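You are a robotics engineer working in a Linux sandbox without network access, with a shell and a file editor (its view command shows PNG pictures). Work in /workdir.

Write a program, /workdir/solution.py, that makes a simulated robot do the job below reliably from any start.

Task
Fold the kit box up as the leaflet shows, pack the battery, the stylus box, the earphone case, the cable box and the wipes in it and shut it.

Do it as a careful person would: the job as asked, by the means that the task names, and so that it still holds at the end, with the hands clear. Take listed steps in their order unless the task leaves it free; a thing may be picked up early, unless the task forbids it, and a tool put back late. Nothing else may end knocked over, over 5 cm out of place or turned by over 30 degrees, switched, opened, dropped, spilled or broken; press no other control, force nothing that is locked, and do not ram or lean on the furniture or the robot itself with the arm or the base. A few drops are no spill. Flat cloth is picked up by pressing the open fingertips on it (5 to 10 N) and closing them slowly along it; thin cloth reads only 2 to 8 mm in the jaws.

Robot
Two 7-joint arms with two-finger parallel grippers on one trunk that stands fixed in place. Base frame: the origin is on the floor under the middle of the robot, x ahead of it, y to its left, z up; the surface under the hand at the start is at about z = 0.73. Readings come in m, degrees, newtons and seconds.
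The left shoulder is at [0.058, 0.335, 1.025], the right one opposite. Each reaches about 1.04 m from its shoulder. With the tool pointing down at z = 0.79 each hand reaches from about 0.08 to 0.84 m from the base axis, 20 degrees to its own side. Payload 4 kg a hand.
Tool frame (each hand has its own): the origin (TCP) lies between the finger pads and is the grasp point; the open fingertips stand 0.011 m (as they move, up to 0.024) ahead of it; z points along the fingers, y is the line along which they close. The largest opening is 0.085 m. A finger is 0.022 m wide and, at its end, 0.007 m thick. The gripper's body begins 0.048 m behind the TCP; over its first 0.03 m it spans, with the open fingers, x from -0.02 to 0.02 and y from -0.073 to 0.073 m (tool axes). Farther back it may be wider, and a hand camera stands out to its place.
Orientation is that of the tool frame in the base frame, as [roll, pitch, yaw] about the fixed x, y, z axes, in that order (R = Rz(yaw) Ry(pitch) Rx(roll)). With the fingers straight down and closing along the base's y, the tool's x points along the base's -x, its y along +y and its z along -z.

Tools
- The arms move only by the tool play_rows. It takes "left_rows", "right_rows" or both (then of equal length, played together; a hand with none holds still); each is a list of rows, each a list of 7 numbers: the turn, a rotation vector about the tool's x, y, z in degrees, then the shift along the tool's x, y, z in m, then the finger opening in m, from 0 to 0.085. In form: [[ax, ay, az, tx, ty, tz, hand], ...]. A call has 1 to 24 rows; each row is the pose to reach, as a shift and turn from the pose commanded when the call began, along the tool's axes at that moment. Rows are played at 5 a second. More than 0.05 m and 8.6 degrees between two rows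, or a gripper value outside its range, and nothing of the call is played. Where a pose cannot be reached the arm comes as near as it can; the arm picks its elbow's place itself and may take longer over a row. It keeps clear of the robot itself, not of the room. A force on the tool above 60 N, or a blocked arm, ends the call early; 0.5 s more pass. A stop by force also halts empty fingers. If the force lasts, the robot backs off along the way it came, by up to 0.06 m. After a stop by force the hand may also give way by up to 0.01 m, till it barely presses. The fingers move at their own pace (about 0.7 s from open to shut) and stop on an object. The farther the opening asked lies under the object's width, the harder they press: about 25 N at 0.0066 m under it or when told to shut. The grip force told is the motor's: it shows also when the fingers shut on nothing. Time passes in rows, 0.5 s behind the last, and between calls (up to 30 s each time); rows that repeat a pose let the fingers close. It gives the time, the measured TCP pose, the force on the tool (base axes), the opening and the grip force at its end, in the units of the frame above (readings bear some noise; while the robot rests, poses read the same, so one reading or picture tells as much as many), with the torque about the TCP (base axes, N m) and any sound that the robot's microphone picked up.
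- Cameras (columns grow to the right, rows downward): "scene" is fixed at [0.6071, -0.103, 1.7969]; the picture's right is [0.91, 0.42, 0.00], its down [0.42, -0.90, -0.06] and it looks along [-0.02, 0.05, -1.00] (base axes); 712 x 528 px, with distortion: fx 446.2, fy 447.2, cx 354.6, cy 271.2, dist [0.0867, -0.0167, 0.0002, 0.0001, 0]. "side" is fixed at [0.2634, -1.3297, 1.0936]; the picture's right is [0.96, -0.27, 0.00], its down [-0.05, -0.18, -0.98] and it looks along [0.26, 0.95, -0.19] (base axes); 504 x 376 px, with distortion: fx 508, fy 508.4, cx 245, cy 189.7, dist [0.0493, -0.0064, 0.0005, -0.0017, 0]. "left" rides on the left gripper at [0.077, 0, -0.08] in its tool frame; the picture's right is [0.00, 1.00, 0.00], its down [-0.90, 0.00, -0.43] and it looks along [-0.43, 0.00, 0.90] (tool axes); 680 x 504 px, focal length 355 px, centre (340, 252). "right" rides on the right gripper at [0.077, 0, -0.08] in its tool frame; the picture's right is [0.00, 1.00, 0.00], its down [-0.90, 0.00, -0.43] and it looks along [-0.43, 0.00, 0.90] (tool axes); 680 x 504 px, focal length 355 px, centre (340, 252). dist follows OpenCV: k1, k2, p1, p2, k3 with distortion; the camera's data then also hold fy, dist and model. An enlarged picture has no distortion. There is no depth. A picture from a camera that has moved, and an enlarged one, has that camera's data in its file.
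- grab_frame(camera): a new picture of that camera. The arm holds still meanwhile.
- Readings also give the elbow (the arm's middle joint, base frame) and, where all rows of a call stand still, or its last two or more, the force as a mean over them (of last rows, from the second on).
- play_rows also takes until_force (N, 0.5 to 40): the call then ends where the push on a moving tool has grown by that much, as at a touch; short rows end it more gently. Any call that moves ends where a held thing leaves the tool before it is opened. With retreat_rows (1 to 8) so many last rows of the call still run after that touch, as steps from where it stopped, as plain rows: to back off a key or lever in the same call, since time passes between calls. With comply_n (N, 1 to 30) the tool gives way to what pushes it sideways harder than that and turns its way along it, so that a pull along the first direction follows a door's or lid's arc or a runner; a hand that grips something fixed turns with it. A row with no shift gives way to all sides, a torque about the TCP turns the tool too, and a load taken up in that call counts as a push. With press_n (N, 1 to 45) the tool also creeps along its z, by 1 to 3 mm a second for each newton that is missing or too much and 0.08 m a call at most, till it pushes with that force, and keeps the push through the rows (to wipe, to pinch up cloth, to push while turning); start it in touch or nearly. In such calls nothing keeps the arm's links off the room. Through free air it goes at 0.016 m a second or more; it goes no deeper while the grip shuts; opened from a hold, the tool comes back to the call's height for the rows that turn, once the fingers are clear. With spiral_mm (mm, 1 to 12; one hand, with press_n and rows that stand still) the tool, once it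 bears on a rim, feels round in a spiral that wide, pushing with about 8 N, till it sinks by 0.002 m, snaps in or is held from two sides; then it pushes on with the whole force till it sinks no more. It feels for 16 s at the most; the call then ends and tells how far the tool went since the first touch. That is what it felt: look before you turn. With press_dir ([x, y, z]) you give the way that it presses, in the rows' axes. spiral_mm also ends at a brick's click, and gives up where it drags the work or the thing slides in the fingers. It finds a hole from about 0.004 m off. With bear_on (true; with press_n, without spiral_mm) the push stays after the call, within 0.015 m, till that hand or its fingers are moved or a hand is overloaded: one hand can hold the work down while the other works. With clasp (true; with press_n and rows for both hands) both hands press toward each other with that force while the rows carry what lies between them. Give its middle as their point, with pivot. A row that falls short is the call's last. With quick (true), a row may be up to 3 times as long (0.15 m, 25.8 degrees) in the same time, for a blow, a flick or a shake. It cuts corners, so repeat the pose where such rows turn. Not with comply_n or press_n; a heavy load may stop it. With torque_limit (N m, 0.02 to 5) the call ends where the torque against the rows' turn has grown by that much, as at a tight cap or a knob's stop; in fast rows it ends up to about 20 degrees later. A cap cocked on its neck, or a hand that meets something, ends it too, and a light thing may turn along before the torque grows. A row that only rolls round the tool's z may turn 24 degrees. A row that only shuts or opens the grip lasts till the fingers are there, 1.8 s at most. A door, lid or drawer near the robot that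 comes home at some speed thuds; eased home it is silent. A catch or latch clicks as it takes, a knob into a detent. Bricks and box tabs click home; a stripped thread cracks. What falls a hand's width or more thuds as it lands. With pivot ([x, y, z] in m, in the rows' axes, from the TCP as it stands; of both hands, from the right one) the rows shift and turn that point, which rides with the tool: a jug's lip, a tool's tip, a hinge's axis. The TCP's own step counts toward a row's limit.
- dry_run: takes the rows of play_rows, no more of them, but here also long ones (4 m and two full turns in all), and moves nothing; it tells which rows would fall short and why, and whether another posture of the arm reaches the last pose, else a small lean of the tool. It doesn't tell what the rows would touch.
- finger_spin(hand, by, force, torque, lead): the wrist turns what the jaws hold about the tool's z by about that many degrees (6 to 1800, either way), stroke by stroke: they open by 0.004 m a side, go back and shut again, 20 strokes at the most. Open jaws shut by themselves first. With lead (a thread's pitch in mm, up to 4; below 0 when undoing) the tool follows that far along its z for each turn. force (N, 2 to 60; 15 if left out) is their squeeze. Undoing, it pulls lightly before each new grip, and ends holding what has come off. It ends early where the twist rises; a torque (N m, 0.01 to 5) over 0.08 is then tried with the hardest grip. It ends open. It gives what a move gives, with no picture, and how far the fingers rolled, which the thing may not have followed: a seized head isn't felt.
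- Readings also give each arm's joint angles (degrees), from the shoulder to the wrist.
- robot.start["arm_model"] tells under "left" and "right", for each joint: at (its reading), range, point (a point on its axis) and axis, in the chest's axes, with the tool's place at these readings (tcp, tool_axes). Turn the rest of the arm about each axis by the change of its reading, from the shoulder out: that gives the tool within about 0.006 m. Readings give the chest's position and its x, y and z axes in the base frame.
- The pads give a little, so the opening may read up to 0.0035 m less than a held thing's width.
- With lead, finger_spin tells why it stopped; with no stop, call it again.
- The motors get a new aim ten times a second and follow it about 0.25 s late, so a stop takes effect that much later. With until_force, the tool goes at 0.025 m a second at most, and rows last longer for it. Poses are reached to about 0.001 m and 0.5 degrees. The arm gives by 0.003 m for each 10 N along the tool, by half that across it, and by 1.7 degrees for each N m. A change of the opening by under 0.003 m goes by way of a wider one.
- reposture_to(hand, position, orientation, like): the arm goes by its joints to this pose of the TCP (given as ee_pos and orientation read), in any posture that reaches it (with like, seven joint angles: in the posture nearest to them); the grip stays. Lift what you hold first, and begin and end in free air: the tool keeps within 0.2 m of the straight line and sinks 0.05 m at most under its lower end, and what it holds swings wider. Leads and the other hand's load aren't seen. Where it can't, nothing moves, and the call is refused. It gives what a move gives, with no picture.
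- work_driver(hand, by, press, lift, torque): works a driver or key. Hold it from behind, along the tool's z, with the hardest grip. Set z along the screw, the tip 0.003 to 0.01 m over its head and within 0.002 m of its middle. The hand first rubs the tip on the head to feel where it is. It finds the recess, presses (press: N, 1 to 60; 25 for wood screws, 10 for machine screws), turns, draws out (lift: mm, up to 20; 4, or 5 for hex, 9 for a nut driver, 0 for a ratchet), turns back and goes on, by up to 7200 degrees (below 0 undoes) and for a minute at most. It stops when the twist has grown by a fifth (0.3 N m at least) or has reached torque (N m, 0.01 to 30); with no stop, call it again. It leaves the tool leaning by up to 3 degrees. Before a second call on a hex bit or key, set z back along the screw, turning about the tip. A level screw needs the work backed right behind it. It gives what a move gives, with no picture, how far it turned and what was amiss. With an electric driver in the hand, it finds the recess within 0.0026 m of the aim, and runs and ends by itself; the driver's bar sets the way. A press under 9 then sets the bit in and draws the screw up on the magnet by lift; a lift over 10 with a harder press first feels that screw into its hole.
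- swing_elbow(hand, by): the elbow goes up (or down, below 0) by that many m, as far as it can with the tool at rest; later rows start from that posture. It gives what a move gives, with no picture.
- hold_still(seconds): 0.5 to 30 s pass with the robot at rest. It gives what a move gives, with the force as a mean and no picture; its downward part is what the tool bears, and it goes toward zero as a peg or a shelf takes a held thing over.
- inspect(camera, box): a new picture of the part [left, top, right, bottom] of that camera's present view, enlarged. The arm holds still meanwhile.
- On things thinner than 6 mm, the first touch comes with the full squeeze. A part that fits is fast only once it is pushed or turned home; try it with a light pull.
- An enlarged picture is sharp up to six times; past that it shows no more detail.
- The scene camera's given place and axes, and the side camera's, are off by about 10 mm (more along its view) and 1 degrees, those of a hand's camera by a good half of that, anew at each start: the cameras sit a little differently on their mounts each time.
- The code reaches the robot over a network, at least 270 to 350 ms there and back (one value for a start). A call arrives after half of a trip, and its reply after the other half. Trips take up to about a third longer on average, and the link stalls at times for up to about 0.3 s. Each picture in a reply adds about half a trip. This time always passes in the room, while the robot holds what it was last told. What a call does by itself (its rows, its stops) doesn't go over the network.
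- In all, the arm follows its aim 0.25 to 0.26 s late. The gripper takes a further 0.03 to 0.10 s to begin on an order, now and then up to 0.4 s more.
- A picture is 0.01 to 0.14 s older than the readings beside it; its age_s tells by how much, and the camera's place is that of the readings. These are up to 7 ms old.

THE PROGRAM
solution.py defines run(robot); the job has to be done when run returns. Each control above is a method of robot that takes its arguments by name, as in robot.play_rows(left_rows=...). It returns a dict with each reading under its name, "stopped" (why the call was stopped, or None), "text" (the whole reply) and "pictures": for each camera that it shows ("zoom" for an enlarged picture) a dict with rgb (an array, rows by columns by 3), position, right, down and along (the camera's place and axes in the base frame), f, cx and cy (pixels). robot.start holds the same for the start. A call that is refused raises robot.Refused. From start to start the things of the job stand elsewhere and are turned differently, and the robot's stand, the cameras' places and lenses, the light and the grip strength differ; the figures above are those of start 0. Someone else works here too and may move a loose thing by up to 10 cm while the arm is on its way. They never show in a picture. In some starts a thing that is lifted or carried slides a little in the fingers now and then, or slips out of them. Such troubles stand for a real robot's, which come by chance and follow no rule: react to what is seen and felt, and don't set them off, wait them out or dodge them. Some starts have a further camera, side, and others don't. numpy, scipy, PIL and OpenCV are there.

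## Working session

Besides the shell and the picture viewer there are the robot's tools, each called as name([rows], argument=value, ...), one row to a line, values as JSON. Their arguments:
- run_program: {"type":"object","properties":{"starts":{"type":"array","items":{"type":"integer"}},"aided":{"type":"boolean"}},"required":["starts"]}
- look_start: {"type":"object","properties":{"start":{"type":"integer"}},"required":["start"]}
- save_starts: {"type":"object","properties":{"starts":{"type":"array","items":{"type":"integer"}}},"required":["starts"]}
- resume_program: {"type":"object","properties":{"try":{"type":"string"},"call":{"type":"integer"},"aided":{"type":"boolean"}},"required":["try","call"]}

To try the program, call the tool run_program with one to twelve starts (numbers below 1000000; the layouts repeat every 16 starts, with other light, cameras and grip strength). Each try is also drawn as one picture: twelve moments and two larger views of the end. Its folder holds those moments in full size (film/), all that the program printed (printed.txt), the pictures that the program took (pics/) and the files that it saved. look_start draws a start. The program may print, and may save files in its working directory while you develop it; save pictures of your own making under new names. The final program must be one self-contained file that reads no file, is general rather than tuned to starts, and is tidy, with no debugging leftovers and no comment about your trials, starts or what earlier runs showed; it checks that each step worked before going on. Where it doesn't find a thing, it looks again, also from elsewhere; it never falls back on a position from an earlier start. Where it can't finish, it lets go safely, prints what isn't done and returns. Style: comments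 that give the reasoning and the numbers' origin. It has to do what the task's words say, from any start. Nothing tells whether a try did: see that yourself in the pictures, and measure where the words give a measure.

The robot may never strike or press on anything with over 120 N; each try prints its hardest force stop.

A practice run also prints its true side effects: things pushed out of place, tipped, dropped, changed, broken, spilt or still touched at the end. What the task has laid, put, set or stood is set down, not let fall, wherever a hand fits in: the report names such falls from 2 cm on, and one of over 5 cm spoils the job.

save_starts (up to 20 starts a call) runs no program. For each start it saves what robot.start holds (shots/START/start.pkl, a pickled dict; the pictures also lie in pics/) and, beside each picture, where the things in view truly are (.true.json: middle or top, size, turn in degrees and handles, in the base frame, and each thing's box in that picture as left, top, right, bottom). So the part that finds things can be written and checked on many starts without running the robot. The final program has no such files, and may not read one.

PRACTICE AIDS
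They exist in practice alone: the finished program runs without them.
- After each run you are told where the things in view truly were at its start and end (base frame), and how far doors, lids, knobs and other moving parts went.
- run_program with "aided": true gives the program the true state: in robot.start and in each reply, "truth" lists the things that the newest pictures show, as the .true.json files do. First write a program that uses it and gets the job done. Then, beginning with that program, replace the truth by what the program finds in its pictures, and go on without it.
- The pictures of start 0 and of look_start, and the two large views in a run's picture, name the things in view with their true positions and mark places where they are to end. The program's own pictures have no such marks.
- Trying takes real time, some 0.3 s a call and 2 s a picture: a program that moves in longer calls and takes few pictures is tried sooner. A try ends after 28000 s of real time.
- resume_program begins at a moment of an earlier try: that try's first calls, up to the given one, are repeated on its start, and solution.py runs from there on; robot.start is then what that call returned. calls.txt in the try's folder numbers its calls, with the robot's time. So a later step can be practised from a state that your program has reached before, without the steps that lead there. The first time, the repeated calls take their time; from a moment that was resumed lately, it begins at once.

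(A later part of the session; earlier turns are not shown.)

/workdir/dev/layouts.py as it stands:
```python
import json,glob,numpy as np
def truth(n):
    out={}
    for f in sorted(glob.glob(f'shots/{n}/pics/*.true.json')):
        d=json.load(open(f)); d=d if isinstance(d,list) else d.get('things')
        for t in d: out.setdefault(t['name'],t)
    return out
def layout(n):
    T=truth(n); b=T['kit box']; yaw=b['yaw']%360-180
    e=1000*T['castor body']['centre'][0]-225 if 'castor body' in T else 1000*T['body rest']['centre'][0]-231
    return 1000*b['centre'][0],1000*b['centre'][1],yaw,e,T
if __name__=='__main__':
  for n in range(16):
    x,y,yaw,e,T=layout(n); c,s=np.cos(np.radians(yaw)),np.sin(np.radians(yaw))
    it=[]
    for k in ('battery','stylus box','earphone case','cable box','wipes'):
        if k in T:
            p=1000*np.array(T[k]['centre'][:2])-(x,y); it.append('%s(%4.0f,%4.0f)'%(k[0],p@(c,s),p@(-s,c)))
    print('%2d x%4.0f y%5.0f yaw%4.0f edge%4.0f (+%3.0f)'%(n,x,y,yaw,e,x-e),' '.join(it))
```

```bash
cd /workdir; cat src/c_fold.py
```

```text
# The shut fingers are 12 mm thick and 22 mm wide at their end.
FACE = 6.0
# Where the left hand works the front wall: far enough from the middle to leave room for the right hand.
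ROLL_X = -65.0
# Moment per mm of crease (N mm/mm): a peak as it breaks, at 15 to 20 degrees, then a plateau.
PEAK, PLATEAU = 1.45, 0.8
# A pose of the box counts when this many mm of its outline bear it out in every direction.
SURE = 15


class Flap(namedtuple("Flap", "point inward height width")):
    """A flat flap: the place on its crease where it is worked, the way it folds, and its size."""

    def at(self, inward, z):
        return vec(*self.point, z) + self.n * inward

    @property
    def n(self):
        return vec(*self.inward, 0)

    def along(self, angle):
        """From the crease to the free edge, with the flap folded by `angle`."""
        return -self.n * cos(angle) + UP * sin(angle)

    def back(self, angle):
        """The normal of its outer face."""
        return -self.n * sin(angle) - UP * cos(angle)


class Folder:
    """Folds the blank: one hand pins it to the table, the other works."""

    def __init__(self, arms, eyes):
        self.arms, self.eyes = arms, eyes
        self.box, self.table_edge, self.folds = None, None, {}
        self.holder, self.anchor, self.pressure = None, None, 0.0

    def search(self, views):
        """Looks for the box all over the table in the first view, and fits it in all of them."""
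        model = box_model(self.folds)
        score, box = views[0].search(model, vec(500, -120), vec(280, 330), range(-48, 49, 3))
        box, support = self.eyes.fit(model, box, views[:1], (12, 5))
        note("search", score, support)
        if score < 0.3 or support < SURE:
            return False
        self.box = self.eyes.fit(model, box, views, (30, 12, 5, 3), calibrate=not self.folds)[0]
        check(self, "found")
        return True

    def survey(self):
        """Finds the blank and the table's edge, from the start and again with the hands at home."""
        first = [self.eyes.view(camera, self.arms.robot.start["pictures"][camera]) for camera in Eyes.CAMERAS]
        self.search(first)
        self.arms.home()
        second = [self.eyes.view(camera) for camera in Eyes.CAMERAS]
        if not self.search(second):
            self.find_again()
        self.table_edge = self.eyes.table_edge([self.eyes.view(view.camera, view.picture) for view in first + second], self.box)
        check(self, "edge")

    def find_again(self):
        self.arms.park()
        if not self.search([self.eyes.view("scene")]):
            raise Trouble("the box cannot be seen")

    def measure(self):
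        """Corrects the box's pose from the three cameras. Returns False if it is not near where it was."""
        views = [self.eyes.close_up(self.box.to_base((0, -60, 0))[:2], 300), self.eyes.view("left"), self.eyes.view("right")]
        model, before = box_model(self.folds), self.box
        self.box, support = self.eyes.fit(model, before, views, (14, 6, 3), calibrate=not self.folds)
        fill = views[0].search(model, self.box.origin[:2], vec(0, 0), [self.box.yaw])[0]
        note("measure", support, fill, *before.to_local(self.box.origin)[:2], self.box.yaw - before.yaw)
        check(self, "measured")
        if support < SURE:
            self.find_again()
        return np.linalg.norm(self.box.origin - before.origin) < 20 and support >= SURE

    def look_from(self, **poses):
        """Brings the hands to poses over the box and measures it; if it has moved, they follow it and look again."""
        for _ in range(4):
            self.arms.move(self.box, {hand: [pose] for hand, pose in poses.items()})
            if self.measure():
                return
        raise Trouble("the box cannot be measured")

    def go(self, hand, *way, touching=False, **options):
        """Moves one hand. The holder renews its pressure and leans against the worker's push meanwhile."""
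        ways, in_touch = {hand: way}, [hand] if touching else []
        if self.holder not in (None, hand):
            tip = self.tip(self.holder)
            ways[self.holder] = [STAY if point.tip is None else To(tip, load=self.brace(point.load)) for point in way]
            in_touch.append(self.holder)
        done = self.arms.move(self.box, ways, touching=in_touch, **options)
        self.follow()
        return done

    def brace(self, load):
        """Pad on card holds 0.5 of the pressure and card on table 0.38; each takes about half the push."""
        push = -0.55 * np.asarray(load, float) * (1, 1, 0)
        return UP * self.pressure + push * min(1.0, 0.42 * self.pressure / max(np.linalg.norm(push), 1e-6))

    def both(self, left, right, **options):
        return self.arms.move(self.box, {"left": left, "right": right}, **options)

    def tip(self, hand):
        return self.box.to_local(self.arms.tip(hand))

    def force(self, hand):
        return self.arms.force(hand) @ self.box.axes

    def follow(self):
        """The pads grip the card better than the table does, so the blank goes where the holder goes."""
        if self.holder:
            tip = self.arms.tip(self.holder)
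            self.box.origin[:2] += (tip - self.anchor)[:2]
            self.anchor = tip

    def leaning(self, hand, x, y, toward):
        """An attitude that bears on both pads and leans as far as it takes to reach the point."""
        for lean in range(28, 50):
            attitude = pointing(toward - 180, lean, toward)
            wrist = self.box.to_base((x, y, 40)) - 333 * self.box.axes @ attitude[:, 2]
            if np.linalg.norm(wrist - SHOULDER[hand]) < 700:
                break
        return attitude

    def press(self, force):
        """Sets the holder's pressure. An arm that is bent by more than about 35 mm counts as blocked."""
        self.pressure = min(force, 28 / self.arms.give(self.holder, self.anchor)[2, 2])

    def pin(self, hand, x, y, force, attitude=None):
        self.go(hand, To((x, y, 70), attitude, 0), To((x, y, 12)), To((x, y, CARD)))
        self.holder, self.anchor = hand, self.arms.tip(hand)
        self.go(hand, To((x, y, CARD), load=UP * 0.7 * force), STAY, step=7)
        self.press(force)
        show(self, hand, "pin")

    def unpin(self, height=80):
        hand = self.holder
        tip = self.tip(hand)
        self.go(hand, To(tip, load=UP * 3), step=9, touching=True)
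        self.holder = None
        self.go(hand, To(tip + UP * 10), To((*tip[:2], height)))

    def pry(self, hand, flap):
        """Raises a flat flap by pushing on its cut edge and carrying the edge up by friction.

        Pad on edge holds half of the push, so the push is kept near three times the force that breaks
        the crease. Returns False if the fingertips did not find the edge.
        """
        n, need = flap.n, PEAK * flap.width / flap.height
        self.press((6 + 2.1 * need) / 0.88 + need + 3)
        push = min(6 + 2.1 * need, 0.8 * self.pressure)
        edge = flap.at(-flap.height - FACE, 0)
        out = edge - n * 8
        self.go(hand, To(out + UP * 8))
        self.go(hand, To(out, load=UP * 4), To(edge, load=UP * 5 - n * 2), To(edge, load=UP * 5 - n * push), STAY, step=5)
        show(self, hand, "edge")
        tip = self.tip(hand)
        if tip[2] > 1.6 or -self.force(hand) @ n < 0.4 * push:
            self.go(hand, To(tip + UP * 8 - n * 5), To(out + UP * 30), step=15)
            return False
        self.box.origin += self.box.axes @ n * ((tip - edge) @ n)
        edge = self.tip(hand)
        arc = [To(edge, load=UP * 2 - n * push)]
        for angle, share in ((3, 0.4), (7, 0.7), (12, 0.9), (18, 1), (25, 0.95), (33, 0.8), (42, 0.7), (51, 0.6), (60, 0.6)):
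            load = flap.along(angle) * push * min(1, 1.5 - angle / 65) + flap.back(angle) * need * share
            arc.append(To(edge + (n + flap.along(angle)) * flap.height, load=load))
        self.go(hand, *arc, step=8, touching=True)
        show(self, hand, "arc")
        tip = self.tip(hand)
        self.go(hand, To(tip - n * 8), To((*(out - n * 5)[:2], tip[2])), step=15)
        return True

    def crease(self, hand, flap, end, press, passes):
        """Pushes a raised flap over to `end`; it springs back to about 0.55 of that, more with each pass."""
        radius = flap.height - 14
        force = PLATEAU * flap.width / radius

        def on(angle, load):
            corner = flap.at(0, CARD / 2) + flap.along(angle) * radius + flap.back(angle) * CARD / 2
            return To(corner - flap.n * FACE, load=flap.back(angle) * load)

        way = [To(flap.at(-flap.height - 19, 25)), To(flap.at(-flap.height - 19, 2))]
        for angle in (25, 45, 65, 88):
            tip = flap.at(-flap.height * cos(angle) - 10, 2.5 + 0.75 * flap.height * (sin(angle) - sin(25)))
            way.append(To(tip, load=flap.back(angle) * force * 0.6 * (angle > 25)))
        over = [on(angle, force) for angle in np.linspace(105, end, 2 + int(end - 105) // 16)]
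        over += [on(end, force + press)] + [STAY] * 3
        self.go(hand, *way, *over, step=14)
        show(self, hand, "crease")
        folded = self.force(hand) @ flap.back(end) > 0.4 * (force + press)
        again = ([on(min(end - 15, 140), 1), on(105, 0)] + over[1:]) * (passes - 1) * int(folded)
        self.go(hand, *again, on(min(end - 15, 140), 1), on(100, 0), To(flap.at(-28, radius + 6)), To(flap.at(-28, 70)), step=16)
        return folded

    def fold_flap(self, hand, heading, flap, spot, toward, end, press=0.0, passes=1):
        """Folds a flap with one hand while the other, leaning `toward`, pins the blank at `spot` and stays there."""
        holder = OTHER[hand]
        for attempt in range(4):
            attitude = self.leaning(holder, *spot, toward)
            self.look_from(**{holder: To((spot[0] + 40 * cos(toward), spot[1] + 40 * sin(toward), 100), attitude, 0),
                              hand: To(flap.at(-flap.height - 14, 100), pointing(heading), 0)})
            self.pin(holder, *spot, 22, attitude)
            # A flap that an earlier attempt left half raised offers no edge, but can be pushed over.
            if (self.pry(hand, flap) or attempt) and self.crease(hand, flap, end, press, passes):
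                return
            self.arms.rise(hand, 100)
            self.unpin(100)
        raise Trouble("a flap could not be folded up")

    def fold_ear(self, hand, side, end, shift=0.0):
        """Squeezes an ear flat against its side wall, from where it springs back to square.

        The push starts low and far out on the ear, or the wall would give instead of the ear's crease. Then one
        finger carries the ear round while the other backs the wall. With the wall in the jaws, the blank
        can be slid away from the robot by `shift`.
        """
        low = 21 if end > 0 else 14

        def at(inward, past, z=low, opening=None):
            return To((side * (HALF_X - inward), end * (EAR_Y + past), z), opening=opening)

        self.go(hand, at(-40, 42, 70, 0), at(-40, 42))
        self.go(hand, at(-14, 42), at(2, 38), at(14, 29, 21), at(0, 24, 22, 48), STAY, at(0, -20, 24), To(opening=24),
                at(1.5, -20, 24, 3), STAY, STAY, step=15)
        show(self, hand, "squeeze"); see(self, "squeeze")
        if abs(shift) > 3:
            self.unpin()
            self.go(hand, To(self.tip(hand) + vec(shift, 0, 0) @ self.box.axes), STAY, step=15, touching=True)
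            self.box.origin[0] += shift
        self.go(hand, To(opening=24), at(0, -20, 24, 48), at(0, 24, 24), at(0, 24, 70), step=20)

    def near_side_spot(self):
        """Where along the near side to pry, and how much table lies in front of its edge there.

        The fingertips need 18 mm of table; short of that the middle is best, or else farther from the shoulder.
        """
        def margin(y):
            return self.box.to_base((-HALF_X - WALL, y, 0))[0] - self.table_edge

        def cost(y):
            span = np.linalg.norm((self.box.to_base((-175, y, 0)) - SHOULDER["right"])[:2])
            return 20 * max(0, 18 - margin(y)) + 2 * max(0, 262 - span) + abs(y)

        y = min(range(-45, 46, 5), key=cost)
        return y, margin(y)

    def raise_sides(self):
        """The side that has room to be pried goes first; the blank is then slid to make room for the other."""
        self.look_from(left=To((0, 90, 190), pointing(-90), 0), right=To((0, -200, 190), pointing(90), 0))
        first = -1 if self.near_side_spot()[1] > 22 else 1
        for side in (first, -first):
            x, y = -40 * side, self.near_side_spot()[0] if side < 0 else 0
            self.fold_flap("right", 90, Flap((side * HALF_X, y), (-side, 0), WALL, 2 * HALF_Y), (x, y), 90, 148, press=13, passes=3)
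            see(self, "side")
            self.press(20)
            self.fold_ear("right", side, 1)
            if side != first:
                shift = 0
            elif side < 0:
                shift = min(0, self.table_edge + 176 - self.box.origin[0])
            else:
                shift = max(0, 34 - self.near_side_spot()[1])
            self.fold_ear("right", side, -1, shift)
            self.folds.update({("side", side): (83, 6), ("front ear", side): (97, 10), ("back ear", side): (97, 10)})
            see(self, "ear")
            if self.holder:
                self.unpin()
            self.both([To((x, 150, 100))], [To((110 * side, -130, 100))])

    def raise_front(self):
        """The inner wall is folded up first; it is then the handle by which the front wall is raised."""
        hand = "left"
        crest = WALL + WALL_TOP
        self.look_from(left=To((0, 170, 100), pointing(-180)), right=To((0, -130, 100)))
        # A thing may lie right at the blank's edge. Coming off the card, the fingers edge it aside rather than land on it.
        self.go(hand, To((0, 160, 40)), To((0, 160, 10)), To((0, 194, 10)), To((0, 188, 40)), step=15)
        self.fold_flap(hand, -180, Flap((0, HALF_Y + crest - 3), (0, -1), INNER + 3, 2 * HALF_X), (0, -50), -90, 122)
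        self.go(hand, To((0, 135, 66), opening=60), STAY, STAY)
        self.go(hand, To((0, 133, 18)), To((0, 131, 18), opening=30), To((0, HALF_Y + crest, 18), opening=0), STAY, STAY,
                step=30)
        show(self, hand, "pinch")
        self.go(hand, *[To((0, HALF_Y + crest * cos(a), 18 + crest * sin(a)), load=(0, 7 * sin(a), -7 * cos(a)))
                        for a in range(10, 91, 10)], STAY, step=20)
        show(self, hand, "up"); see(self, "up")
        self.go(hand, To((0, 88, 68)), To((0, 98, 70), opening=44), To((0, 108, 110)))

    def roll_front(self):
        """One finger rolls the inner wall over and down while the other backs the front wall; then they close on it."""
        def lead(y, z, opening=36, load=(0, 0, 0)):
            return To((ROLL_X, y + opening / 2, z), opening=opening, load=load)

        self.go("left", lead(146, 110), lead(146, 62), lead(106, 68), lead(86, 76, load=(0, 3, 0)), step=30)
        self.go("left", lead(68, 76, load=(0, 4, 2)), lead(58, 67, load=(0, 4, 4)), lead(53, 55, load=(0, 2, 6)),
                lead(52, 43, load=(0, 0, 11)), STAY, step=8)
        show(self, "left", "over")
        self.go("left", lead(48, 40, 31, (0, 0, 10)), lead(48, 33, 31, (0, 0, 14)), STAY, step=5)
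        show(self, "left", "half")
        self.go("left", lead(56, 28, 23, (0, 0, 12)), STAY, lead(63, 23, 16, (0, 0, 7)), STAY, step=5)
        show(self, "left", "most")
        self.go("left", lead(70, 22, 5), STAY, STAY, step=5)
        show(self, "left", "shut")
        see(self, "rolled")
        if self.arms.width("left") > 19:
            raise Trouble("the front wall did not roll over")

    def lock_front(self):
        """Presses the wall's top down till its two tabs click; that takes about 45 N."""
        self.unpin()
        top = vec(60, 70, 46)
        self.go("right", To(top + UP * 30), To(top + UP * 6), To(top, load=UP * 15), STAY)
        self.go("left", To((ROLL_X, 73, 24), opening=9), STAY, STAY)
        clicks = 0
        for force in (48, 52, 55, 55):
            self.both([To(self.tip("left") - UP * 4, load=UP * 8), STAY, STAY, STAY],
                      [To(self.tip("right") - UP * 3, load=UP * force), STAY, STAY, STAY], step=5, touching=SHOULDER)
            show(self, "right", "top"); show(self, "left", "   ")
            clicks += self.arms.now.get("heard", "").count("click")
            if clicks >= 2:
                break
        self.go("right", To(top + UP * 6), To(top + UP * 60), step=12)
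        see(self, "locked")
        if clicks < 2:
            raise Trouble("the front wall's tabs did not click home")
        self.folds.update({"front wall": (89, 1), "wall top": (91, 0), "inner wall": (90, 0), ("side", 1): (90, 1), ("side", -1): (90, 1),
                           ("front ear", 1): (90, 0), ("front ear", -1): (90, 0)})

    def slide(self, place):
        """Slides the box to a new place by its front wall."""
        grip = To((ROLL_X, 73, 22), pointing(-180))
        self.go("left", grip, To(opening=0), STAY)
        self.box = place
        self.go("left", grip, STAY, step=15)
        self.go("left", To(opening=34), To((ROLL_X, 73, 100)), To((0, 60, 110), pointing(-110)))

    def square_up(self):
        """Both wings need table beside them, short of the leaflet, and the left hand has to reach the lid."""
        self.go("right", To((60, -120, 110)), To((0, -250, 110), pointing(90)))
        front = self.box.to_base((0, HALF_Y, 0))[1] + max(0, 45 - abs(self.box.yaw))
        self.slide(Frame(np.clip(480, self.table_edge + 191, self.table_edge + 223), front - HALF_Y, 0))

    def azimuth(self, hand, x, y):
        """The way for the hand to lean over a point of the box: toward its shoulder, but not over the near wing."""
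        out = self.box.to_local(SHOULDER[hand])[:2] - (x, y)
        return min(115, math.degrees(math.atan2(out[1], out[0])))

    def crease_lid_flaps(self):
        """Wings and tuck flap are creased while the table backs the lid.

        Laid right over, the wings spring back to square. The tuck flap is left short of that: the lid has no catch,
        and only the flap's push on the front wall keeps it shut.
        """
        for side in (1, -1):
            if side < 0 and self.box.origin[0] < 450:
                # The near wing would lie too close under the right shoulder; the far one no longer needs room.
                self.go("left", To((ROLL_X, 73, 100), pointing(-180), 34))
                self.slide(Frame(self.table_edge + 256, self.box.origin[1], 0))
            spot = (-45 * side, -180)
            self.fold_flap("right", 90, Flap((side * LID_X, -200), (-side, 0), WING, 130), spot, self.azimuth("left", *spot),
                           170, press=12, passes=2)
            self.folds["wing", side] = (96, 4)
            see(self, "wing", at=(0, -130, 20))
            self.unpin(100)
            self.both([To((0, -40, 110))], [To((110 * side, -290, 100))])
        self.fold_flap("right", 0, Flap((0, LID_END), (0, 1), TUCK, 210), (-10, -172), self.azimuth("left", -10, -172), 105)
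        self.folds["tuck flap"] = (60, 6)
        see(self, "flap", at=(0, -130, 20))
        self.unpin(100)

    def behind_lid(self, angle, offset):
        """Back wall and lid go up as one panel; this is a point `offset` behind its far corner and 20 mm lower."""
        return vec(0, -HALF_Y - PANEL * cos(angle) - offset, PANEL * sin(angle) - 20)

    def raise_back(self):
        """Lifting the lid by a wing breaks the back wall's crease and leaves room for the fingers behind it.

        A crease gives at once when it is bent back, so the jaws hold the wing a little past square.
        """
        def hold(angle, above=0.0, opening=None):
            lift = turn((-1, 0, 0), angle)
            attitude = lift @ turn((0, -1, 0), 10) @ pointing(90, 22, -90)
            tip = vec(0, -HALF_Y, 0) + lift @ vec(LID_X - 3.5, -135, 19 + above)
            return To(tip - UP * lowest_corner(attitude, 3), attitude, opening)

        def push(angle, offset=8.0):
            """The fingers lean away, so that they bear on the lid's corner and clear the flap that sticks out there."""
            return To(self.behind_lid(angle, offset), pointing(90, 25, -90), 0, (0, -1.5, 0))

        self.both([To((-40, 0, 110), pointing(-180, 24, 90), 0)], [To((100, -280, 100))])
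        self.look_from(left=To((-40, 0, 110)), right=hold(0, 60, 34))
        self.pin("left", -40, 0, 24)
        self.go("right", hold(0), To(opening=0), STAY, step=30)
        show(self, "right", "pinch")
        self.go("right", *[hold(angle) for angle in range(7, 50, 7)], STAY, step=20)
        show(self, "right", "lifted"); see(self, "lifted", at=(0, -130, 20))
        self.go("right", To(opening=34), To((100, -180, 170)), To((0, -310, 150), pointing(90, 25, -90), 0))
        see(self, "let go", at=(0, -130, 20))
        self.go("right", push(12, 35))
        self.go("right", *[push(angle) for angle in np.linspace(12, 94, 8)], STAY, STAY, step=20)
        show(self, "right", "back"); see(self, "back", at=(0, -130, 20))
        self.go("right", *[push(angle, 15) for angle in (75, 60, 45)], To((0, -290, 120)), To((0, -300, 240), pointing(0)), step=30)
        self.unpin(120)
        self.folds.update({"back wall": (48, 14), "lid": (3, 6)})
        see(self, "rest", at=(0, -130, 20))

    def shut_lid(self):
        """The right jaws cup back wall and lid; the left fingers back the light box, then tuck the flap in."""
        hinge = vec(0, -HALF_Y, WALL + CARD / 2)

        def jaws(front, lean, load=(0, 0, 0)):
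            """The open right hand, with the inner edge of its front fingertip at `front`."""
            attitude = pointing(0, lean, -90)
            middle = front - 42.5 * vec(0, cos(lean), sin(lean))
            return To(middle - UP * lowest_corner(attitude, 85), attitude, 85, load)

        def behind(angle, clear=0.0):
            return jaws(self.behind_lid(angle, 12.5 + clear) + UP * 5, 10)

        def on(elevation, radius, lean):
            out = CARD / 2 + 9 * max(0, sin(elevation - lean))
            return jaws(hinge + turn((1, 0, 0), elevation) @ vec(0, radius, out), lean, 2 * vec(0, -sin(elevation), cos(elevation)))

        def cup(elevation, load, gap=0.0):
            lean = elevation + 6.5
            return jaws(vec(0, -HALF_Y - CARD / 2 - gap, 38) + 85 * vec(0, cos(lean), sin(lean)), lean, load)

        def tuck(elevation, angle, radius=24, force=0.0):
            """The left fingertips' upper edge on the flap, which hangs `angle` forward of plumb."""
            edge = hinge + turn((1, 0, 0), elevation) @ vec(0, PANEL - WALL, 0) + turn((1, 0, 0), angle) @ vec(0, CARD / 2, -radius)
            return To(edge + (0, 9.5, -11), load=force * vec(0, cos(angle), sin(angle)))

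        self.arms.travel("left", self.box, (0, 130, 110), 90, 30, 90, 60)
        self.arms.travel("right", self.box, (0, -320, 240), 0)
        self.look_from(left=To((0, 130, 110)), right=jaws(vec(0, -280, 220), 10))
        self.both([To((0, 105, 28)), To((0, 88, 26))], [behind(30, 30)])
        self.go("right", *[behind(angle) for angle in (35, 50, 65, 80, 92)], on(80, 127, 12), on(70, 118, 16), on(58, 105, 22),
                on(46, 90, 28), on(36, 76, 32), cup(28, (0, -1, 2), 9), step=15)
        show(self, "right", "cup"); show(self, "left", "   "); see(self, "cup")
        self.go("right", cup(26, (0, -5, 2)), STAY, step=6)
        show(self, "right", "clamp"); show(self, "left", "   "); see(self, "clamp")
        self.go("left", To((0, 125, 30)), To((0, 125, 85)))
        self.both([tuck(20, 75, 30), tuck(20, 50), tuck(20, 35, force=3), tuck(20, 20, force=5), tuck(20, 5, force=6), STAY],
                  [cup(20, (0, -1, 2)), STAY, cup(20, (0, -2, 2)), cup(20, (0, -4, 3)), cup(20, (0, -5, 3)), STAY], step=8)
        show(self, "right", "tuck"); show(self, "left", "   "); see(self, "tuck"); see(self, "tuck", cam="left")
        self.both([tuck(15, 3, 23, 6), tuck(10, 0, 13, 6), STAY], [cup(15, (0, -5, 4)), cup(10, (0, -5, 5)), STAY], step=5)
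        show(self, "right", "in"); show(self, "left", "   "); see(self, "in")
        self.go("left", To((0, 100, 55)), To((0, 110, 30)), To((0, 88, 26)), step=20)
        see(self, "in")
        self.go("right", cup(5, (0, -3, 5)), cup(0, (0, -4, 6)), cup(-2, (0, -5, 12)), STAY, STAY, step=5)
        show(self, "right", "home"); show(self, "left", "   "); see(self, "home")
        self.go("right", cup(0, (0, -2, 0)), cup(3, (0, 0, 0), 5), STAY, step=4)
        show(self, "right", "off"); see(self, "off")
        self.both([To((0, 120, 32)), To((0, 140, 120))], [jaws(vec(0, -40, 100), 10), jaws(vec(0, -200, 230), 10)])
        see(self, "end"); see(self, "end", cam="left")
```

```bash
cd /workdir; cat src/d_pack.py src/e_main.py dev/dbg.py dev/full.py; cat dev/last
```

```text
# The things to pack, with their width, length and height, and where each goes: the middle in the box's frame
# and the direction of its length. Fingers need 17 mm beside a thing and 29 mm toward a wall, so the long things
# lie along the back, where the wall leans away, and the short ones in a row in front of them, 23 mm apart.
Thing = namedtuple("Thing", "name colour size place lengthwise")
THINGS = (Thing("battery", (-0.29, 0.41), (44, 88, 19), (-56, -32), 0),
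          Thing("stylus box", (0.9, -0.05), (24, 105, 17), (48, -40), 0),
          Thing("earphone case", WHITE, (42, 52, 19), (-64, 26), 90),
          Thing("cable box", (0.3, -0.76), (38, 66, 18), (64, 17), 90),
          Thing("wipes", (-0.57, 0.0), (40, 56, 17), (0, 25), 90))
# Heights of the fingertips: when they grip a thing on the table, and when they carry it over the 48 mm walls.
GRIP, CARRY = 4.0, 66.0


class Packer:
    """Puts the things into the open box, looking before each grip and after each release."""

    def __init__(self, folder):
        self.folder, self.arms, self.eyes = folder, folder.arms, folder.eyes
        self.hand = None

    def overview(self):
        """Where each thing lies according to the scene camera; None for those it does not show."""
        self.arms.park([self.hand] if self.hand else SHOULDER)
        self.hand = None
        middle = vec(self.folder.table_edge + 205, self.folder.box.origin[1] + 200)
        view = self.eyes.close_up(middle, 430)
        return {thing: self.eyes.find(block_model(thing), view, middle, vec(205, 360)) for thing in THINGS}

    def search(self, thing):
        lying = self.overview()[thing]
        for y in (300, 100, 500):
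            if lying is None:
                spot = vec(self.folder.table_edge + 190, self.folder.box.origin[1] + y)
                self.take("left")
                self.arms.travel("left", BASE, (*spot, 220), -90, opening=85)
                lying = self.eyes.find(block_model(thing), self.eyes.view("left"), spot, vec(220, 160))
        if lying is None:
            raise Trouble(f"the {thing.name} cannot be found")
        return lying

    def take(self, hand):
        """Only one hand at a time is over the table."""
        if self.hand not in (None, hand):
            self.arms.park([self.hand])
        self.hand = hand

    def plan(self, thing, lying):
        """Chooses the hand, its headings at both ends, and the pitch that lets it reach both.

        The pitch has to be the same at both ends for the thing to land flat. The hand's camera, which sticks out
        by 100 mm, has to stay off the leaflets: they stand 410 mm behind the table's edge and lean back by 1 in 2.
        """
        box, plans = self.folder.box, []
        ends = lying.to_base((0, 0, GRIP)), box.to_base((*thing.place, GRIP + CARD))
        for hand, (low, high) in HEADINGS.items():
            picks, drops = ([h for h in yaw + np.arange(-540, 541, 180) if low <= h <= high]
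                            for yaw in (lying.yaw, box.yaw + thing.lengthwise))
            for pick, drop, pitch in itertools.product(picks, drops, range(-24, 25, 4)):
                cost = abs(pitch) * (1 if pitch > 0 else 1.5) + abs(pick - drop) / 30 + 10 * (hand == "right")
                for tip, heading, weight in zip(ends, (pick, drop), (1.5, 6)):
                    attitude = pointing(heading, pitch, heading + 180)
                    span = np.linalg.norm(tip - 333 * attitude[:, 2] - SHOULDER[hand])
                    camera = BASE.to_local(tip + attitude @ (100, 0, -90))
                    cost += weight * max(0, span - 705, 265 - span)
                    cost += 4 * max(0, camera[0] - camera[2] / 2 - self.folder.table_edge - 385)
                plans.append((cost, hand, pick, drop, pitch))
        return min(plans)[1:]

    def fly(self, spot, height, heading, pitch, opening=None):
        """Moves the working hand over a spot; it turns only while it is well away from the leaflets."""
        arms, hand, limit = self.arms, self.hand, self.folder.table_edge + 300
        here = BASE.to_local(arms.tip(hand))
        if here[0] > limit + 5 and not arms.move(BASE, {hand: [To((limit, *here[1:]))]}):
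            return False
        # The raised lid stands up to 190 mm high behind the box.
        level = max(height, here[2]) if here[1] < self.folder.box.origin[1] - HALF_Y else min(here[2], height + 60)
        return (arms.travel(hand, BASE, (min(spot[0], limit), spot[1], level), heading, pitch, heading + 180, opening)
                and (level < height + 3 and spot[0] < limit or arms.move(BASE, {hand: [To((*spot[:2], height))]})))

    def look(self, thing):
        """Finds a thing within 130 mm of the working hand."""
        view = self.eyes.view(self.hand)
        return self.eyes.find(block_model(thing), view, self.arms.tip(self.hand)[:2], vec(130, 130))

    def packed(self, thing, lying, tolerance):
        """Wings and tuck flap come down 109 mm to either side and 63 mm in front of the middle."""
        if lying is None:
            return False
        width, length, _ = thing.size
        corners = self.folder.box.to_local(lying.to_base([(x, y, 0) for x, y in strip(length / 2, -width / 2, width / 2)]))
        astray = np.linalg.norm(corners[:, :2].mean(axis=0) - thing.place)
        note("lies", thing.name, *corners[:, :2].mean(axis=0), (lying.yaw - self.folder.box.yaw - thing.lengthwise + 90) % 180 - 90)
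        return astray < tolerance and np.abs(corners[:, 0]).max() < 108 and -70 < corners[:, 1].min() and corners[:, 1].max() < 62

    def grip(self, thing, lying, heading, pitch, along):
        """Grips a thing `along` from its middle and lifts it. Returns how high the fingertips were, or None."""
        arms, hand = self.arms, self.hand
        spot = lying.to_base((along, 0, 0)) - UP * TABLE
        arms.move(BASE, {hand: [To(spot + UP * 52, pointing(heading, pitch, heading + 180))]})
        arms.move(BASE, {hand: [To(spot + UP * GRIP)]}, until_force=5)
        height = BASE.to_local(arms.tip(hand))[2]
        arms.move(BASE, {hand: [To(spot + UP * height, opening=thing.size[0] - 9), STAY, STAY]})
        show(self.folder, hand, "grip")
        if not 12 < arms.width(hand) or arms.width(hand) < thing.size[0] - 6:
            return None
        return height if arms.move(BASE, {hand: [To(spot + UP * (height + CARRY - GRIP))]}, step=20) else None

    def lay(self, thing, heading, pitch, height):
        """Carries the thing to its place and sets it down by touch; a look shows whether it has slid in the fingers."""
        arms, hand = self.arms, self.hand
        place = self.folder.box.to_base((*thing.place, 0)) - UP * TABLE
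        if not self.fly(place, height + CARRY - GRIP, heading, pitch):
            return False
        tip = BASE.to_local(arms.tip(hand))
        held, support = self.eyes.fit(block_model(thing, tip[2] - height), Frame(*tip[:2], heading), [self.eyes.view(hand)], (20, 8, 3))
        note("held", support, *Frame(*tip[:2], heading).to_local(held.origin)[:2], held.yaw - heading)
        if support > 8:
            place[:2] += tip[:2] - held.origin[:2]
        if not arms.move(BASE, {hand: [To(place + UP * (height + 52))]}):
            return False
        arms.move(BASE, {hand: [To(place + UP * (height + CARD - 2))]}, until_force=4)
        show(self.folder, hand, "down")
        return BASE.to_local(arms.tip(hand))[2] < height + CARD + 8

    def let_go(self, thing):
        """The jaws open only a little, as the neighbours lie close."""
        tip = BASE.to_local(self.arms.tip(self.hand))
        self.arms.move(BASE, {self.hand: [To(tip, opening=thing.size[0] + 7), STAY, To(tip + UP * 25), To((*tip[:2], CARRY + 10))]}, step=25)

    def pack_thing(self, thing, lying):
        misses = 0
        for attempt in range(10):
            lying = lying or self.search(thing)
            hand, pick, drop, pitch = self.plan(thing, lying)
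            note("plan", thing.name, hand, pick, drop, pitch)
            self.take(hand)
            among_others = np.abs(self.folder.box.to_local(lying.origin)[:2] / (HALF_X, HALF_Y)).max() < 1
            self.fly(lying.origin, CARRY, pick, pitch, thing.size[0] + (9 if among_others else 18))
            expected, lying = lying, self.look(thing)
            check(self.folder, thing.name, lying)
            if lying is None:
                continue
            turned = (lying.yaw - expected.yaw + 90) % 180 - 90
            if np.linalg.norm(lying.origin - expected.origin) > 20 or abs(turned) > 15:
                continue
            height = self.grip(thing, lying, pick + turned, pitch, (0, 0.2, -0.2)[misses % 3] * thing.size[1])
            misses += height is None
            laid = height is not None and self.lay(thing, drop, pitch, height)
            self.let_go(thing)
            lying = self.look(thing)
            check(self.folder, thing.name, lying)
            if laid and self.packed(thing, lying, 8 + 4 * attempt):
                return
        raise Trouble(f"the {thing.name} could not be packed")

    def pack(self):
        """Packs the things in the task's order, then checks from above that each is still in its place."""
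        for _ in range(4):
            found = self.overview()
            if not self.folder.measure():
                self.hand = None
            astray = [thing for thing in THINGS if not self.packed(thing, found[thing], 60)]
            if not astray:
                return
            for thing in astray:
                self.pack_thing(thing, found[thing])
        raise Trouble("not all things stay in the box")


def run(robot):
    folder = Folder(Arms(robot), Eyes(robot))
    steps = [("find the blank", folder.survey),
             ("fold up the sides and ears", folder.raise_sides),
             ("raise the front wall", folder.raise_front),
             ("roll the front wall over", folder.roll_front),
             ("lock the front wall", folder.lock_front),
             ("square up the box", folder.square_up),
             ("crease the lid's flaps", folder.crease_lid_flaps),
             ("raise the back wall", folder.raise_back),
             ("pack the things", Packer(folder).pack),
             ("shut the lid", folder.shut_lid)]
    try:
        while steps:
            stage(folder, steps[0][0])
            steps[0][1]()
            steps.pop(0)
        print("The box is folded, packed and shut.")
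    except (Trouble, robot.Refused) as trouble:
        print(f"Stopped: {trouble}. Not done: {', '.join(name for name, _ in steps)}.")


np.set_printoptions(suppress=True, linewidth=200)
_log = open("log.txt", "w")
def print(*a):
    _log.write(" ".join(str(x) for x in a) + "\n"); _log.flush()
SHORTN = {"left side": "LS", "right side": "RS", "left front ear": "LFE", "right front ear": "RFE", "left back ear": "LBE", "right back ear": "RBE", "front wall": "FW", "wall top": "WT", "inner wall": "IW", "back wall": "BW", "lid": "LID", "left lid wing": "LW", "right lid wing": "RW", "lid flap": "TF"}
def truth_box(r):
    t = [t for t in r.get("truth", []) if t["name"] == "kit box"]
    if not t: return None
    t = t[0]; yaw = (t["yaw"] % 360) - 180
    ax = [np.array(k["axis"]) for k in r["truth"] if k["name"] in ("kit box front wall", "kit box wall top", "kit box inner wall", "kit box back wall", "kit box lid")]
    if ax:
        a = ax[0] * np.sign(ax[0] @ turn(UP, yaw)[:, 0]); yaw = (math.degrees(math.atan2(a[1], a[0])) + yaw) / 2
    return Frame(1000 * t["centre"][0], 1000 * t["centre"][1], yaw)
def show(f, hand, tag):
    print(tag, hand[0], np.round(f.tip(hand), 1), "F", np.round(f.force(hand), 1), "w%.1f" % f.arms.width(hand), (f.arms.now["stopped"] or "")[:30], "t%.0f" % f.arms.now["time"])
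_cams = {}
def zoom_at(robot, cam, p, half):
    c = _cams[cam] = _cams.get(cam) or robot.grab_frame(camera=cam)["pictures"][cam]
    d = p / 1000 - c["position"]; z = d @ c["along"]
    u, v = c["f"] * (d @ c["right"]) / z + c["cx"], c["f"] * (d @ c["down"]) / z + c["cy"]
    w = half / 1000 / z * c["f"]; H, W = c["rgb"].shape[:2]
    return robot.inspect(camera=cam, box=[int(x) for x in (max(0, u - w), max(0, v - w * .74), min(W, u + w), min(H, v + w * .74))])
def see(f, tag, cam="scene", half=200, at=(0, -20, 30)):
    robot = f.arms.robot
    r = robot.grab_frame(camera=cam) if cam in SHOULDER else zoom_at(robot, cam, f.box.to_base(at), half)
    b = truth_box(r)
    a = {t["name"][8:]: t["now"] for t in r.get("truth", []) if "now" in t and t["name"].startswith("kit box")}
    print("   ", tag, " ".join("%s=%.0f" % (SHORTN.get(k, k), v) for k, v in sorted(a.items())), "" if b is None else "err %s %.1f" % (np.round(f.box.to_local(b.origin)[:2]), b.yaw - f.box.yaw))
_play0 = Arms._play
def _play1(self, poses, options):
    try: return _play0(self, poses, options)
    finally:
        for k, v in self.now.items():
            if "heard" in k: print("SOUND", v)
            if "out of reach" in k or "clear" in k: print("SHORT", k, v, len(next(iter(poses.values()))))
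        if self.now["stopped"] and "until_force" not in options: print("STOP", self.now["stopped"])
Arms._play = _play1
def truth_edge(r):
    for t in r.get("truth", []):
        if t["name"] == "castor body": return 1000 * t["centre"][0] - 236
        if t["name"] == "body rest": return 1000 * t["centre"][0] - 242
def note(*a): print("  #", *["%.2f" % x if isinstance(x, (float, np.floating)) else x for x in a])
_seen = {}
_view0 = Eyes.view
def _view1(self, camera, picture=None):
    if picture is None:
        r = self.robot.grab_frame(camera=camera); picture = r["pictures"][camera]; _seen.update({t["name"]: t for t in r.get("truth", [])})
    return _view0(self, camera, picture)
Eyes.view = _view1
def check(f, tag, lying=0):
    T = {t["name"]: t for t in f.arms.robot.start.get("truth", [])}; T.update(_seen)
    if not T: return
    if tag == "edge": print("    edge %.0f true %.0f" % (f.table_edge, truth_edge(f.arms.robot.start) or 0)); return
    if lying != 0:
        t = T.get(tag)
        if t: print("    ", tag, "none" if lying is None else "err %s %.1f" % (np.round(1000 * np.array(t["centre"][:2]) - lying.origin[:2], 1), (t["yaw"] - lying.yaw) % 180 - 90), "z", t["centre"][2], "tilt", t.get("tilt"))
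        return
    b = truth_box({"truth": list(T.values())})
    print("    ", tag, "err %s %.1f" % (np.round(f.box.to_local(b.origin)[:2], 1), b.yaw - f.box.yaw), "at", np.round(f.box.origin[:2]), "%.1f" % f.box.yaw)
    if tag == "measured" and RESCUE and (np.linalg.norm((b.origin - f.box.origin)[:2]) > 4 or abs(b.yaw - f.box.yaw) > 1.3): print("     RESCUE"); f.box = b
RESCUE = True
_calls = [0]
def stage(f, name):
    import pickle
    print("==", name, "t%.0f" % f.arms.now["time"])
    pickle.dump(dict(box=f.box and (*f.box.origin[:2], f.box.yaw), edge=f.table_edge, folds=f.folds, mounts=f.eyes.mounts, knowledge=f.eyes.knowledge, holder=f.holder, anchor=f.anchor, pressure=f.pressure,
                     aim=f.arms.aim, wanted=f.arms.wanted, opening=f.arms.opening, time=f.arms.now["time"], scene={k: v for k, v in f.eyes.scene.items() if k != "rgb"}), open("stage_%s.pkl" % name.replace(" ", "_").replace("'", ""), "wb"))
    return
#!/bin/bash
# logs of all starts of the last run; $1 = lines from the end
cd /workdir; n=$(ls runs | tail -1 | cut -c1-3)
for d in runs/${n}_*; do echo "== $d"; sed -E 's/ [A-Z]+=-?0\b//g' $d/log.txt | tail -${1:-200} | cut -c1-200; tail -8 $d/printed.txt; done
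```

```bash
cd /workdir; ls runs | tail -15; ls runs/032_start12/pics | head -40 | tr '\n' ' '; echo; cat runs/032_start12/pics/$(ls runs/032_start12/pics | grep json | sed -n 12p); echo; cat dev/t8.py; cat dev/S.py; cat dev/mock.py; df -h /workdir | tail -1
```

```text
030_start12
031_start12
032_start0
032_start1
032_start11
032_start12
032_start14
032_start15
032_start2
032_start3
032_start4
032_start5
032_start6
032_start8
033_start12
000_left.json 000_left.png 000_right.json 000_right.png 000_scene.json 000_scene.png 000_side.json 000_side.png 005_scene.json 005_scene.png 006_left.json 006_left.png 007_right.json 007_right.png 010_zoom.json 010_zoom.png 011_left.json 011_left.png 012_right.json 012_right.png 014_zoom.json 014_zoom.png 015_left.json 015_left.png 017_right.json 017_right.png 031_scene.json 031_scene.png 032_zoom.json 032_zoom.png 036_zoom.json 036_zoom.png 041_zoom.json 041_zoom.png 048_zoom.json 048_zoom.png 052_zoom.json 052_zoom.png 053_left.json 053_left.png 
{"position": [0.6381, -0.2072, 0.9633], "right": [-0.9986, -0.0526, 0.0067], "down": [-0.053, 0.9926, -0.1093], "along": [-0.0009, -0.1096, -0.994], "f": 355.3, "cx": 340.0, "cy": 252.0, "age_s": 0.021}
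from S import *
def eyes(n,stage,run='032'):
    st=pickle.load(open(f'/workdir/runs/{run}_start{n}/stage_{stage}.pkl','rb')); e=Eyes(type('R',(),{'start':{'pictures':{'scene':None}}})); e.mounts,e.knowledge=st['mounts'],st['knowledge']; return e,st
def pics(n,run='032'): return sorted(glob.glob(f'/workdir/runs/{run}_start{n}/pics/*.png'))
def view(e,p): return e.view({'zoom':'scene'}.get(p[:-4].split('_')[-1],p[:-4].split('_')[-1]),pic(p))
if __name__=='__main__':
  ims=[]
  for n in (12,4):
    e,st=eyes(n,'shut_the_lid'); P=pics(n)
    m=box_model({**st['folds'],'back wall':(89,1),'lid':(92,2),'tuck flap':(87,0),('back ear',1):(93,0),('back ear',-1):(93,0)})
    vs=[view(e,p) for p in P[-2:]]; f,sup=e.fit(m,Frame(*st['box']),vs,(14,6,3)); print(n,f.origin,f.yaw,sup,['%.3f'%v.spill(m,f) for v in vs])
    ims+=[overlay(v,m,f,(-220,220),(-260,160),1.2) for v in vs]
    print(' before',['%s %.3f'%(p[-12:-4],view(e,p).spill(m,f)) for p in P[-8:-2]])
  vis.sheet(ims,4,'/workdir/tmp.png')
  # moved box: support and fill from a wrong pose
  for n,stage,k in ((4,'fold_up_the_sides_and_ears',17),(4,'raise_the_front_wall',87),(4,'raise_the_back_wall',223),(4,'shut_the_lid',325)):
    e,st=eyes(n,stage); m=box_model(st['folds']); vs=[view(e,glob.glob(f'/workdir/runs/032_start{n}/pics/{j:03d}_*.png')[0]) for j in (k-2,k-1,k)]
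    f,sup=e.fit(m,Frame(*st['box']),vs,(14,6,3)); out=[]
    for d in ((0,0,0),(10,8,2),(20,0,0),(0,25,0),(30,30,0),(-45,0,0),(0,-45,0),(60,-70,5),(0,0,10)):
        g,s2=e.fit(m,Frame(f.origin[0]+d[0],f.origin[1]+d[1],f.yaw+d[2]),vs,(14,6,3)); out.append('%.0f:%.0f/%.2f'%(np.linalg.norm(g.origin-f.origin)+abs(g.yaw-f.yaw),s2,vs[0].search(m,g.origin[:2],vec(0,0),[g.yaw])[0]))
    print(stage,*out)
import sys, pickle, json, glob, time
sys.path.insert(0,'/workdir/dev')
for _f in sorted(glob.glob('/workdir/src/[a-e]_*.py')): exec(compile(open(_f).read(), _f, 'exec'))
import vis
note=lambda *a:None
np.set_printoptions(precision=1, suppress=True, linewidth=200)
def shot(n):
    s=pickle.load(open(f'/workdir/shots/{n}/start.pkl','rb')); T={}
    for f in glob.glob(f'/workdir/shots/{n}/pics/*.true.json'):
        d=json.load(open(f))
        for t in (d if isinstance(d,list) else d.get('things',d)): T[t['name']]=t
    return s,T
def pic(path):
    d=vis.load(path)
    if 'dist' in d: d['dist']=np.array(d['dist'])
    return d
def flat(view, frame, xr, yr, res=0.5, colour='rgb'):
    Y,X=np.meshgrid(np.arange(yr[1],yr[0],-res),np.arange(xr[1],xr[0],-res))
    spots=frame.to_base(np.stack([X,Y,0*X],-1))[...,:2]
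    if colour=='rgb': im=np.nan_to_num(view.read(spots)).astype(np.uint8)
    else: im=np.repeat((255*np.nan_to_num(view.likeness(spots,colour))).astype(np.uint8)[...,None],3,2)
    def px(spots):
        l=frame.to_local(np.c_[spots,np.full(len(spots),TABLE)]); return np.c_[(yr[1]-l[:,1])/res,(xr[1]-l[:,0])/res]
    return np.ascontiguousarray(im),px
def overlay(view, model, frame, xr=(-175,175), yr=(-315,190), res=0.5, colour='rgb'):
    im,px=flat(view,frame,xr,yr,res,colour)
    p,n,d=model.silhouette(view,frame)
    for u in px(view.cast(frame.to_base(p))): cv2.circle(im,tuple(np.round(u).astype(int).tolist()),1,(0,0,255),-1)
    p,n,r,d=view.edges(model,frame,3)
    for u,k in zip(px(view.cast(view.position+r@view.axes)),d): cv2.circle(im,tuple(np.round(u).astype(int).tolist()),1,(255,0,0) if k<2 else (255,255,0),-1)
    return im
# kinematic mock: catches exceptions, heading and reach violations, and close hands
import sys, os, pickle, numpy as np
sys.path.insert(0,'/workdir/dev'); os.makedirs('/tmp/mock',exist_ok=True)
import layouts
os.chdir('/workdir'); L={n:layouts.layout(n) for n in range(16)}; os.chdir('/tmp/mock')
G={}; exec(compile(open('/workdir/solution.py').read(),'solution.py','exec'),G); say=print
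globals().update({k:v for k,v in G.items() if k not in('print','__builtins__')})
class Refused(Exception): pass
def mock(n):
    x,y,yaw,edge,T=L[n]; start=pickle.load(open(f'/workdir/shots/{n}/start.pkl','rb')); S=dict(stage='',worst={},rows=0,h={'left':0,'right':0})
    now={k:v for k,v in start.items() if k!='pictures'}; now['stopped']=None; now['text']=''; aim={}; loads={h:np.zeros(3) for h in SHOULDER}
    def flag(k,v): S['worst'][S['stage'],k]=max(S['worst'].get((S['stage'],k),0),v)
    def put(h,p,a): now[h+'_ee_pos']=list(p/1000); now[h+'_orientation']=list(Rotation.from_matrix(a).as_euler('xyz',degrees=True))
    class R:
        def reposture_to(s,hand,position,orientation,like):
            aim[hand]=(1000*np.array(position),Rotation.from_euler('xyz',orientation,degrees=True).as_matrix()); put(hand,*aim[hand]); return dict(now)
        def hold_still(s,seconds): return dict(now)
        def play_rows(s,**kw):
            path={}
            for h in SHOULDER:
                rows=kw.get(h+'_rows')
                if not rows: continue
                assert len(rows)<=24; p0,a0=aim[h]; last=aim[h]; path[h]=[]
                for r in rows:
                    p,a=p0+a0@np.array(r[3:6])*1000,a0@turn(r[:3],1); assert 0<=r[6]<=.085
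                    assert np.linalg.norm(p-last[0])<50 and Rotation.from_matrix(a@last[1].T).magnitude()<np.radians(8.6)
                    last=(p,a); path[h].append(last); hd=np.degrees(np.arctan2(a[1,0]+a[0,1],a[0,0]-a[1,1])); S['h'][h]+=(hd-S['h'][h]+180)%360-180
                    lo,hi=HEADINGS[h]
                    if not lo-3<S['h'][h]<hi+3: flag(h+' heading',max(lo-S['h'][h],S['h'][h]-hi))
                    span=np.linalg.norm(p-309*a[:,2]-SHOULDER[h])
                    if span>730 or span<247: flag(h+' span',max(span-730,247-span)); len(sys.argv)>1 and say(h,np.round(p),span,np.round(aim[h][0]))
                    lean=np.degrees(np.arccos(min(1,-a[2,2])))
                    if lean>12 and S['stage'].startswith('pack') and p[2]<770: flag(h+' lean',lean)
                    cam=p+a@(100,0,-70)
                    for q in (cam,p+a@(0,45,-60),p+a@(0,-45,-60)):
                        v=q[0]-(q[2]-730)/2-edge+11-411
                        if v>-10: flag(h+' leaflet+10',v+10)
                aim[h]=last; put(h,last[0]+Arms.give(h,last[0])@loads[h],last[1]); now[h+'_ft_force']=list(loads[h]); now[h+'_gripper_width']=rows[-1][6]+.008*(S['stage'].startswith('pack'))+.004*(rows[-1][6]<.004 and S['stage'].startswith('fold up'))
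            k=max(map(len,path.values())); S['rows']+=k+4
            for i in range(k):
                P=[]
                for h in SHOULDER:
                    p,a=path[h][i] if h in path else aim[h]
                    P.append(np.array([(*(p+a@c),r) for c,r in (((0,0,10),15),((0,0,-30),30),((0,0,-80),45),((75,0,-85),30),((0,0,-150),45),((0,0,-230),45),((0,0,-309),50))]))
                d=(np.linalg.norm(P[0][:,None,:3]-P[1][None,:,:3],axis=-1)-P[0][:,None,3]-P[1][None,:,3]).min()
                if d<15: flag('close',15-d); len(sys.argv)>1 and say('close',round(d),np.round(P[0][0,:3]),np.round(P[1][0,:3]),divmod((np.linalg.norm(P[0][:,None,:3]-P[1][None,:,:3],axis=-1)-P[0][:,None,3]-P[1][None,:,3]).argmin(),7))
            now['heard']='click, click'; return dict(now)
    R.start=start; R.Refused=Refused
    g0=Arms._goals
    def goals(s,h,way,frame,t):
        for w in way:
            if w.tip is not None: loads[h]=frame.axes@np.asarray(w.load,float)
        return g0(s,h,way,frame,t)
    Arms._goals=goals
    things={t.colour:Frame(*(1000*np.array(T[t.name]['centre'][:2])),T[t.name]['yaw']+90) for t in THINGS}
    class V:
        camera='scene'; picture=None
        def search(s,m,mid,span,yaws): return .8,Frame(x,y,yaw)
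    Eyes.view=Eyes.close_up=lambda s,*a:V(); Eyes.fit=lambda s,m,f,*a,**k:(Frame(*f.origin[:2],f.yaw),300); Eyes.find=lambda s,m,*a:things[m.colour]; Eyes.table_edge=staticmethod(lambda *a:edge-11)
    Folder.is_shut=lambda s:True; Folder.cleared=lambda *a:True
    lay=Packer.lay
    def lay1(s,t,h,*a):
        r=lay(s,t,h,*a); things[t.colour]=Frame(*s.folder.box.to_base((*t.place,0))[:2],h); return r
    Packer.lay=lay1
    G['see']=G['check']=lambda *a,**k:None; G['stage']=lambda f,name:S.update(stage=name); out=[]; G['print']=lambda *a:out.append(' '.join(map(str,a)))
    G['run'](R()); Arms._goals=g0; Packer.lay=lay
    say(n,out[-1][:60],'%ds'%(S['rows']/5),'; '.join('%s %s %.0f'%(k[0][:14],k[1],v) for k,v in S['worst'].items()))
    if len(sys.argv)>1: say('\n'.join(o for o in out if 'plan' in o))
for n in [int(a) for a in sys.argv[1:]] or range(16): mock(n)
/dev/vda        252G  2.2G   79G   3% /
```

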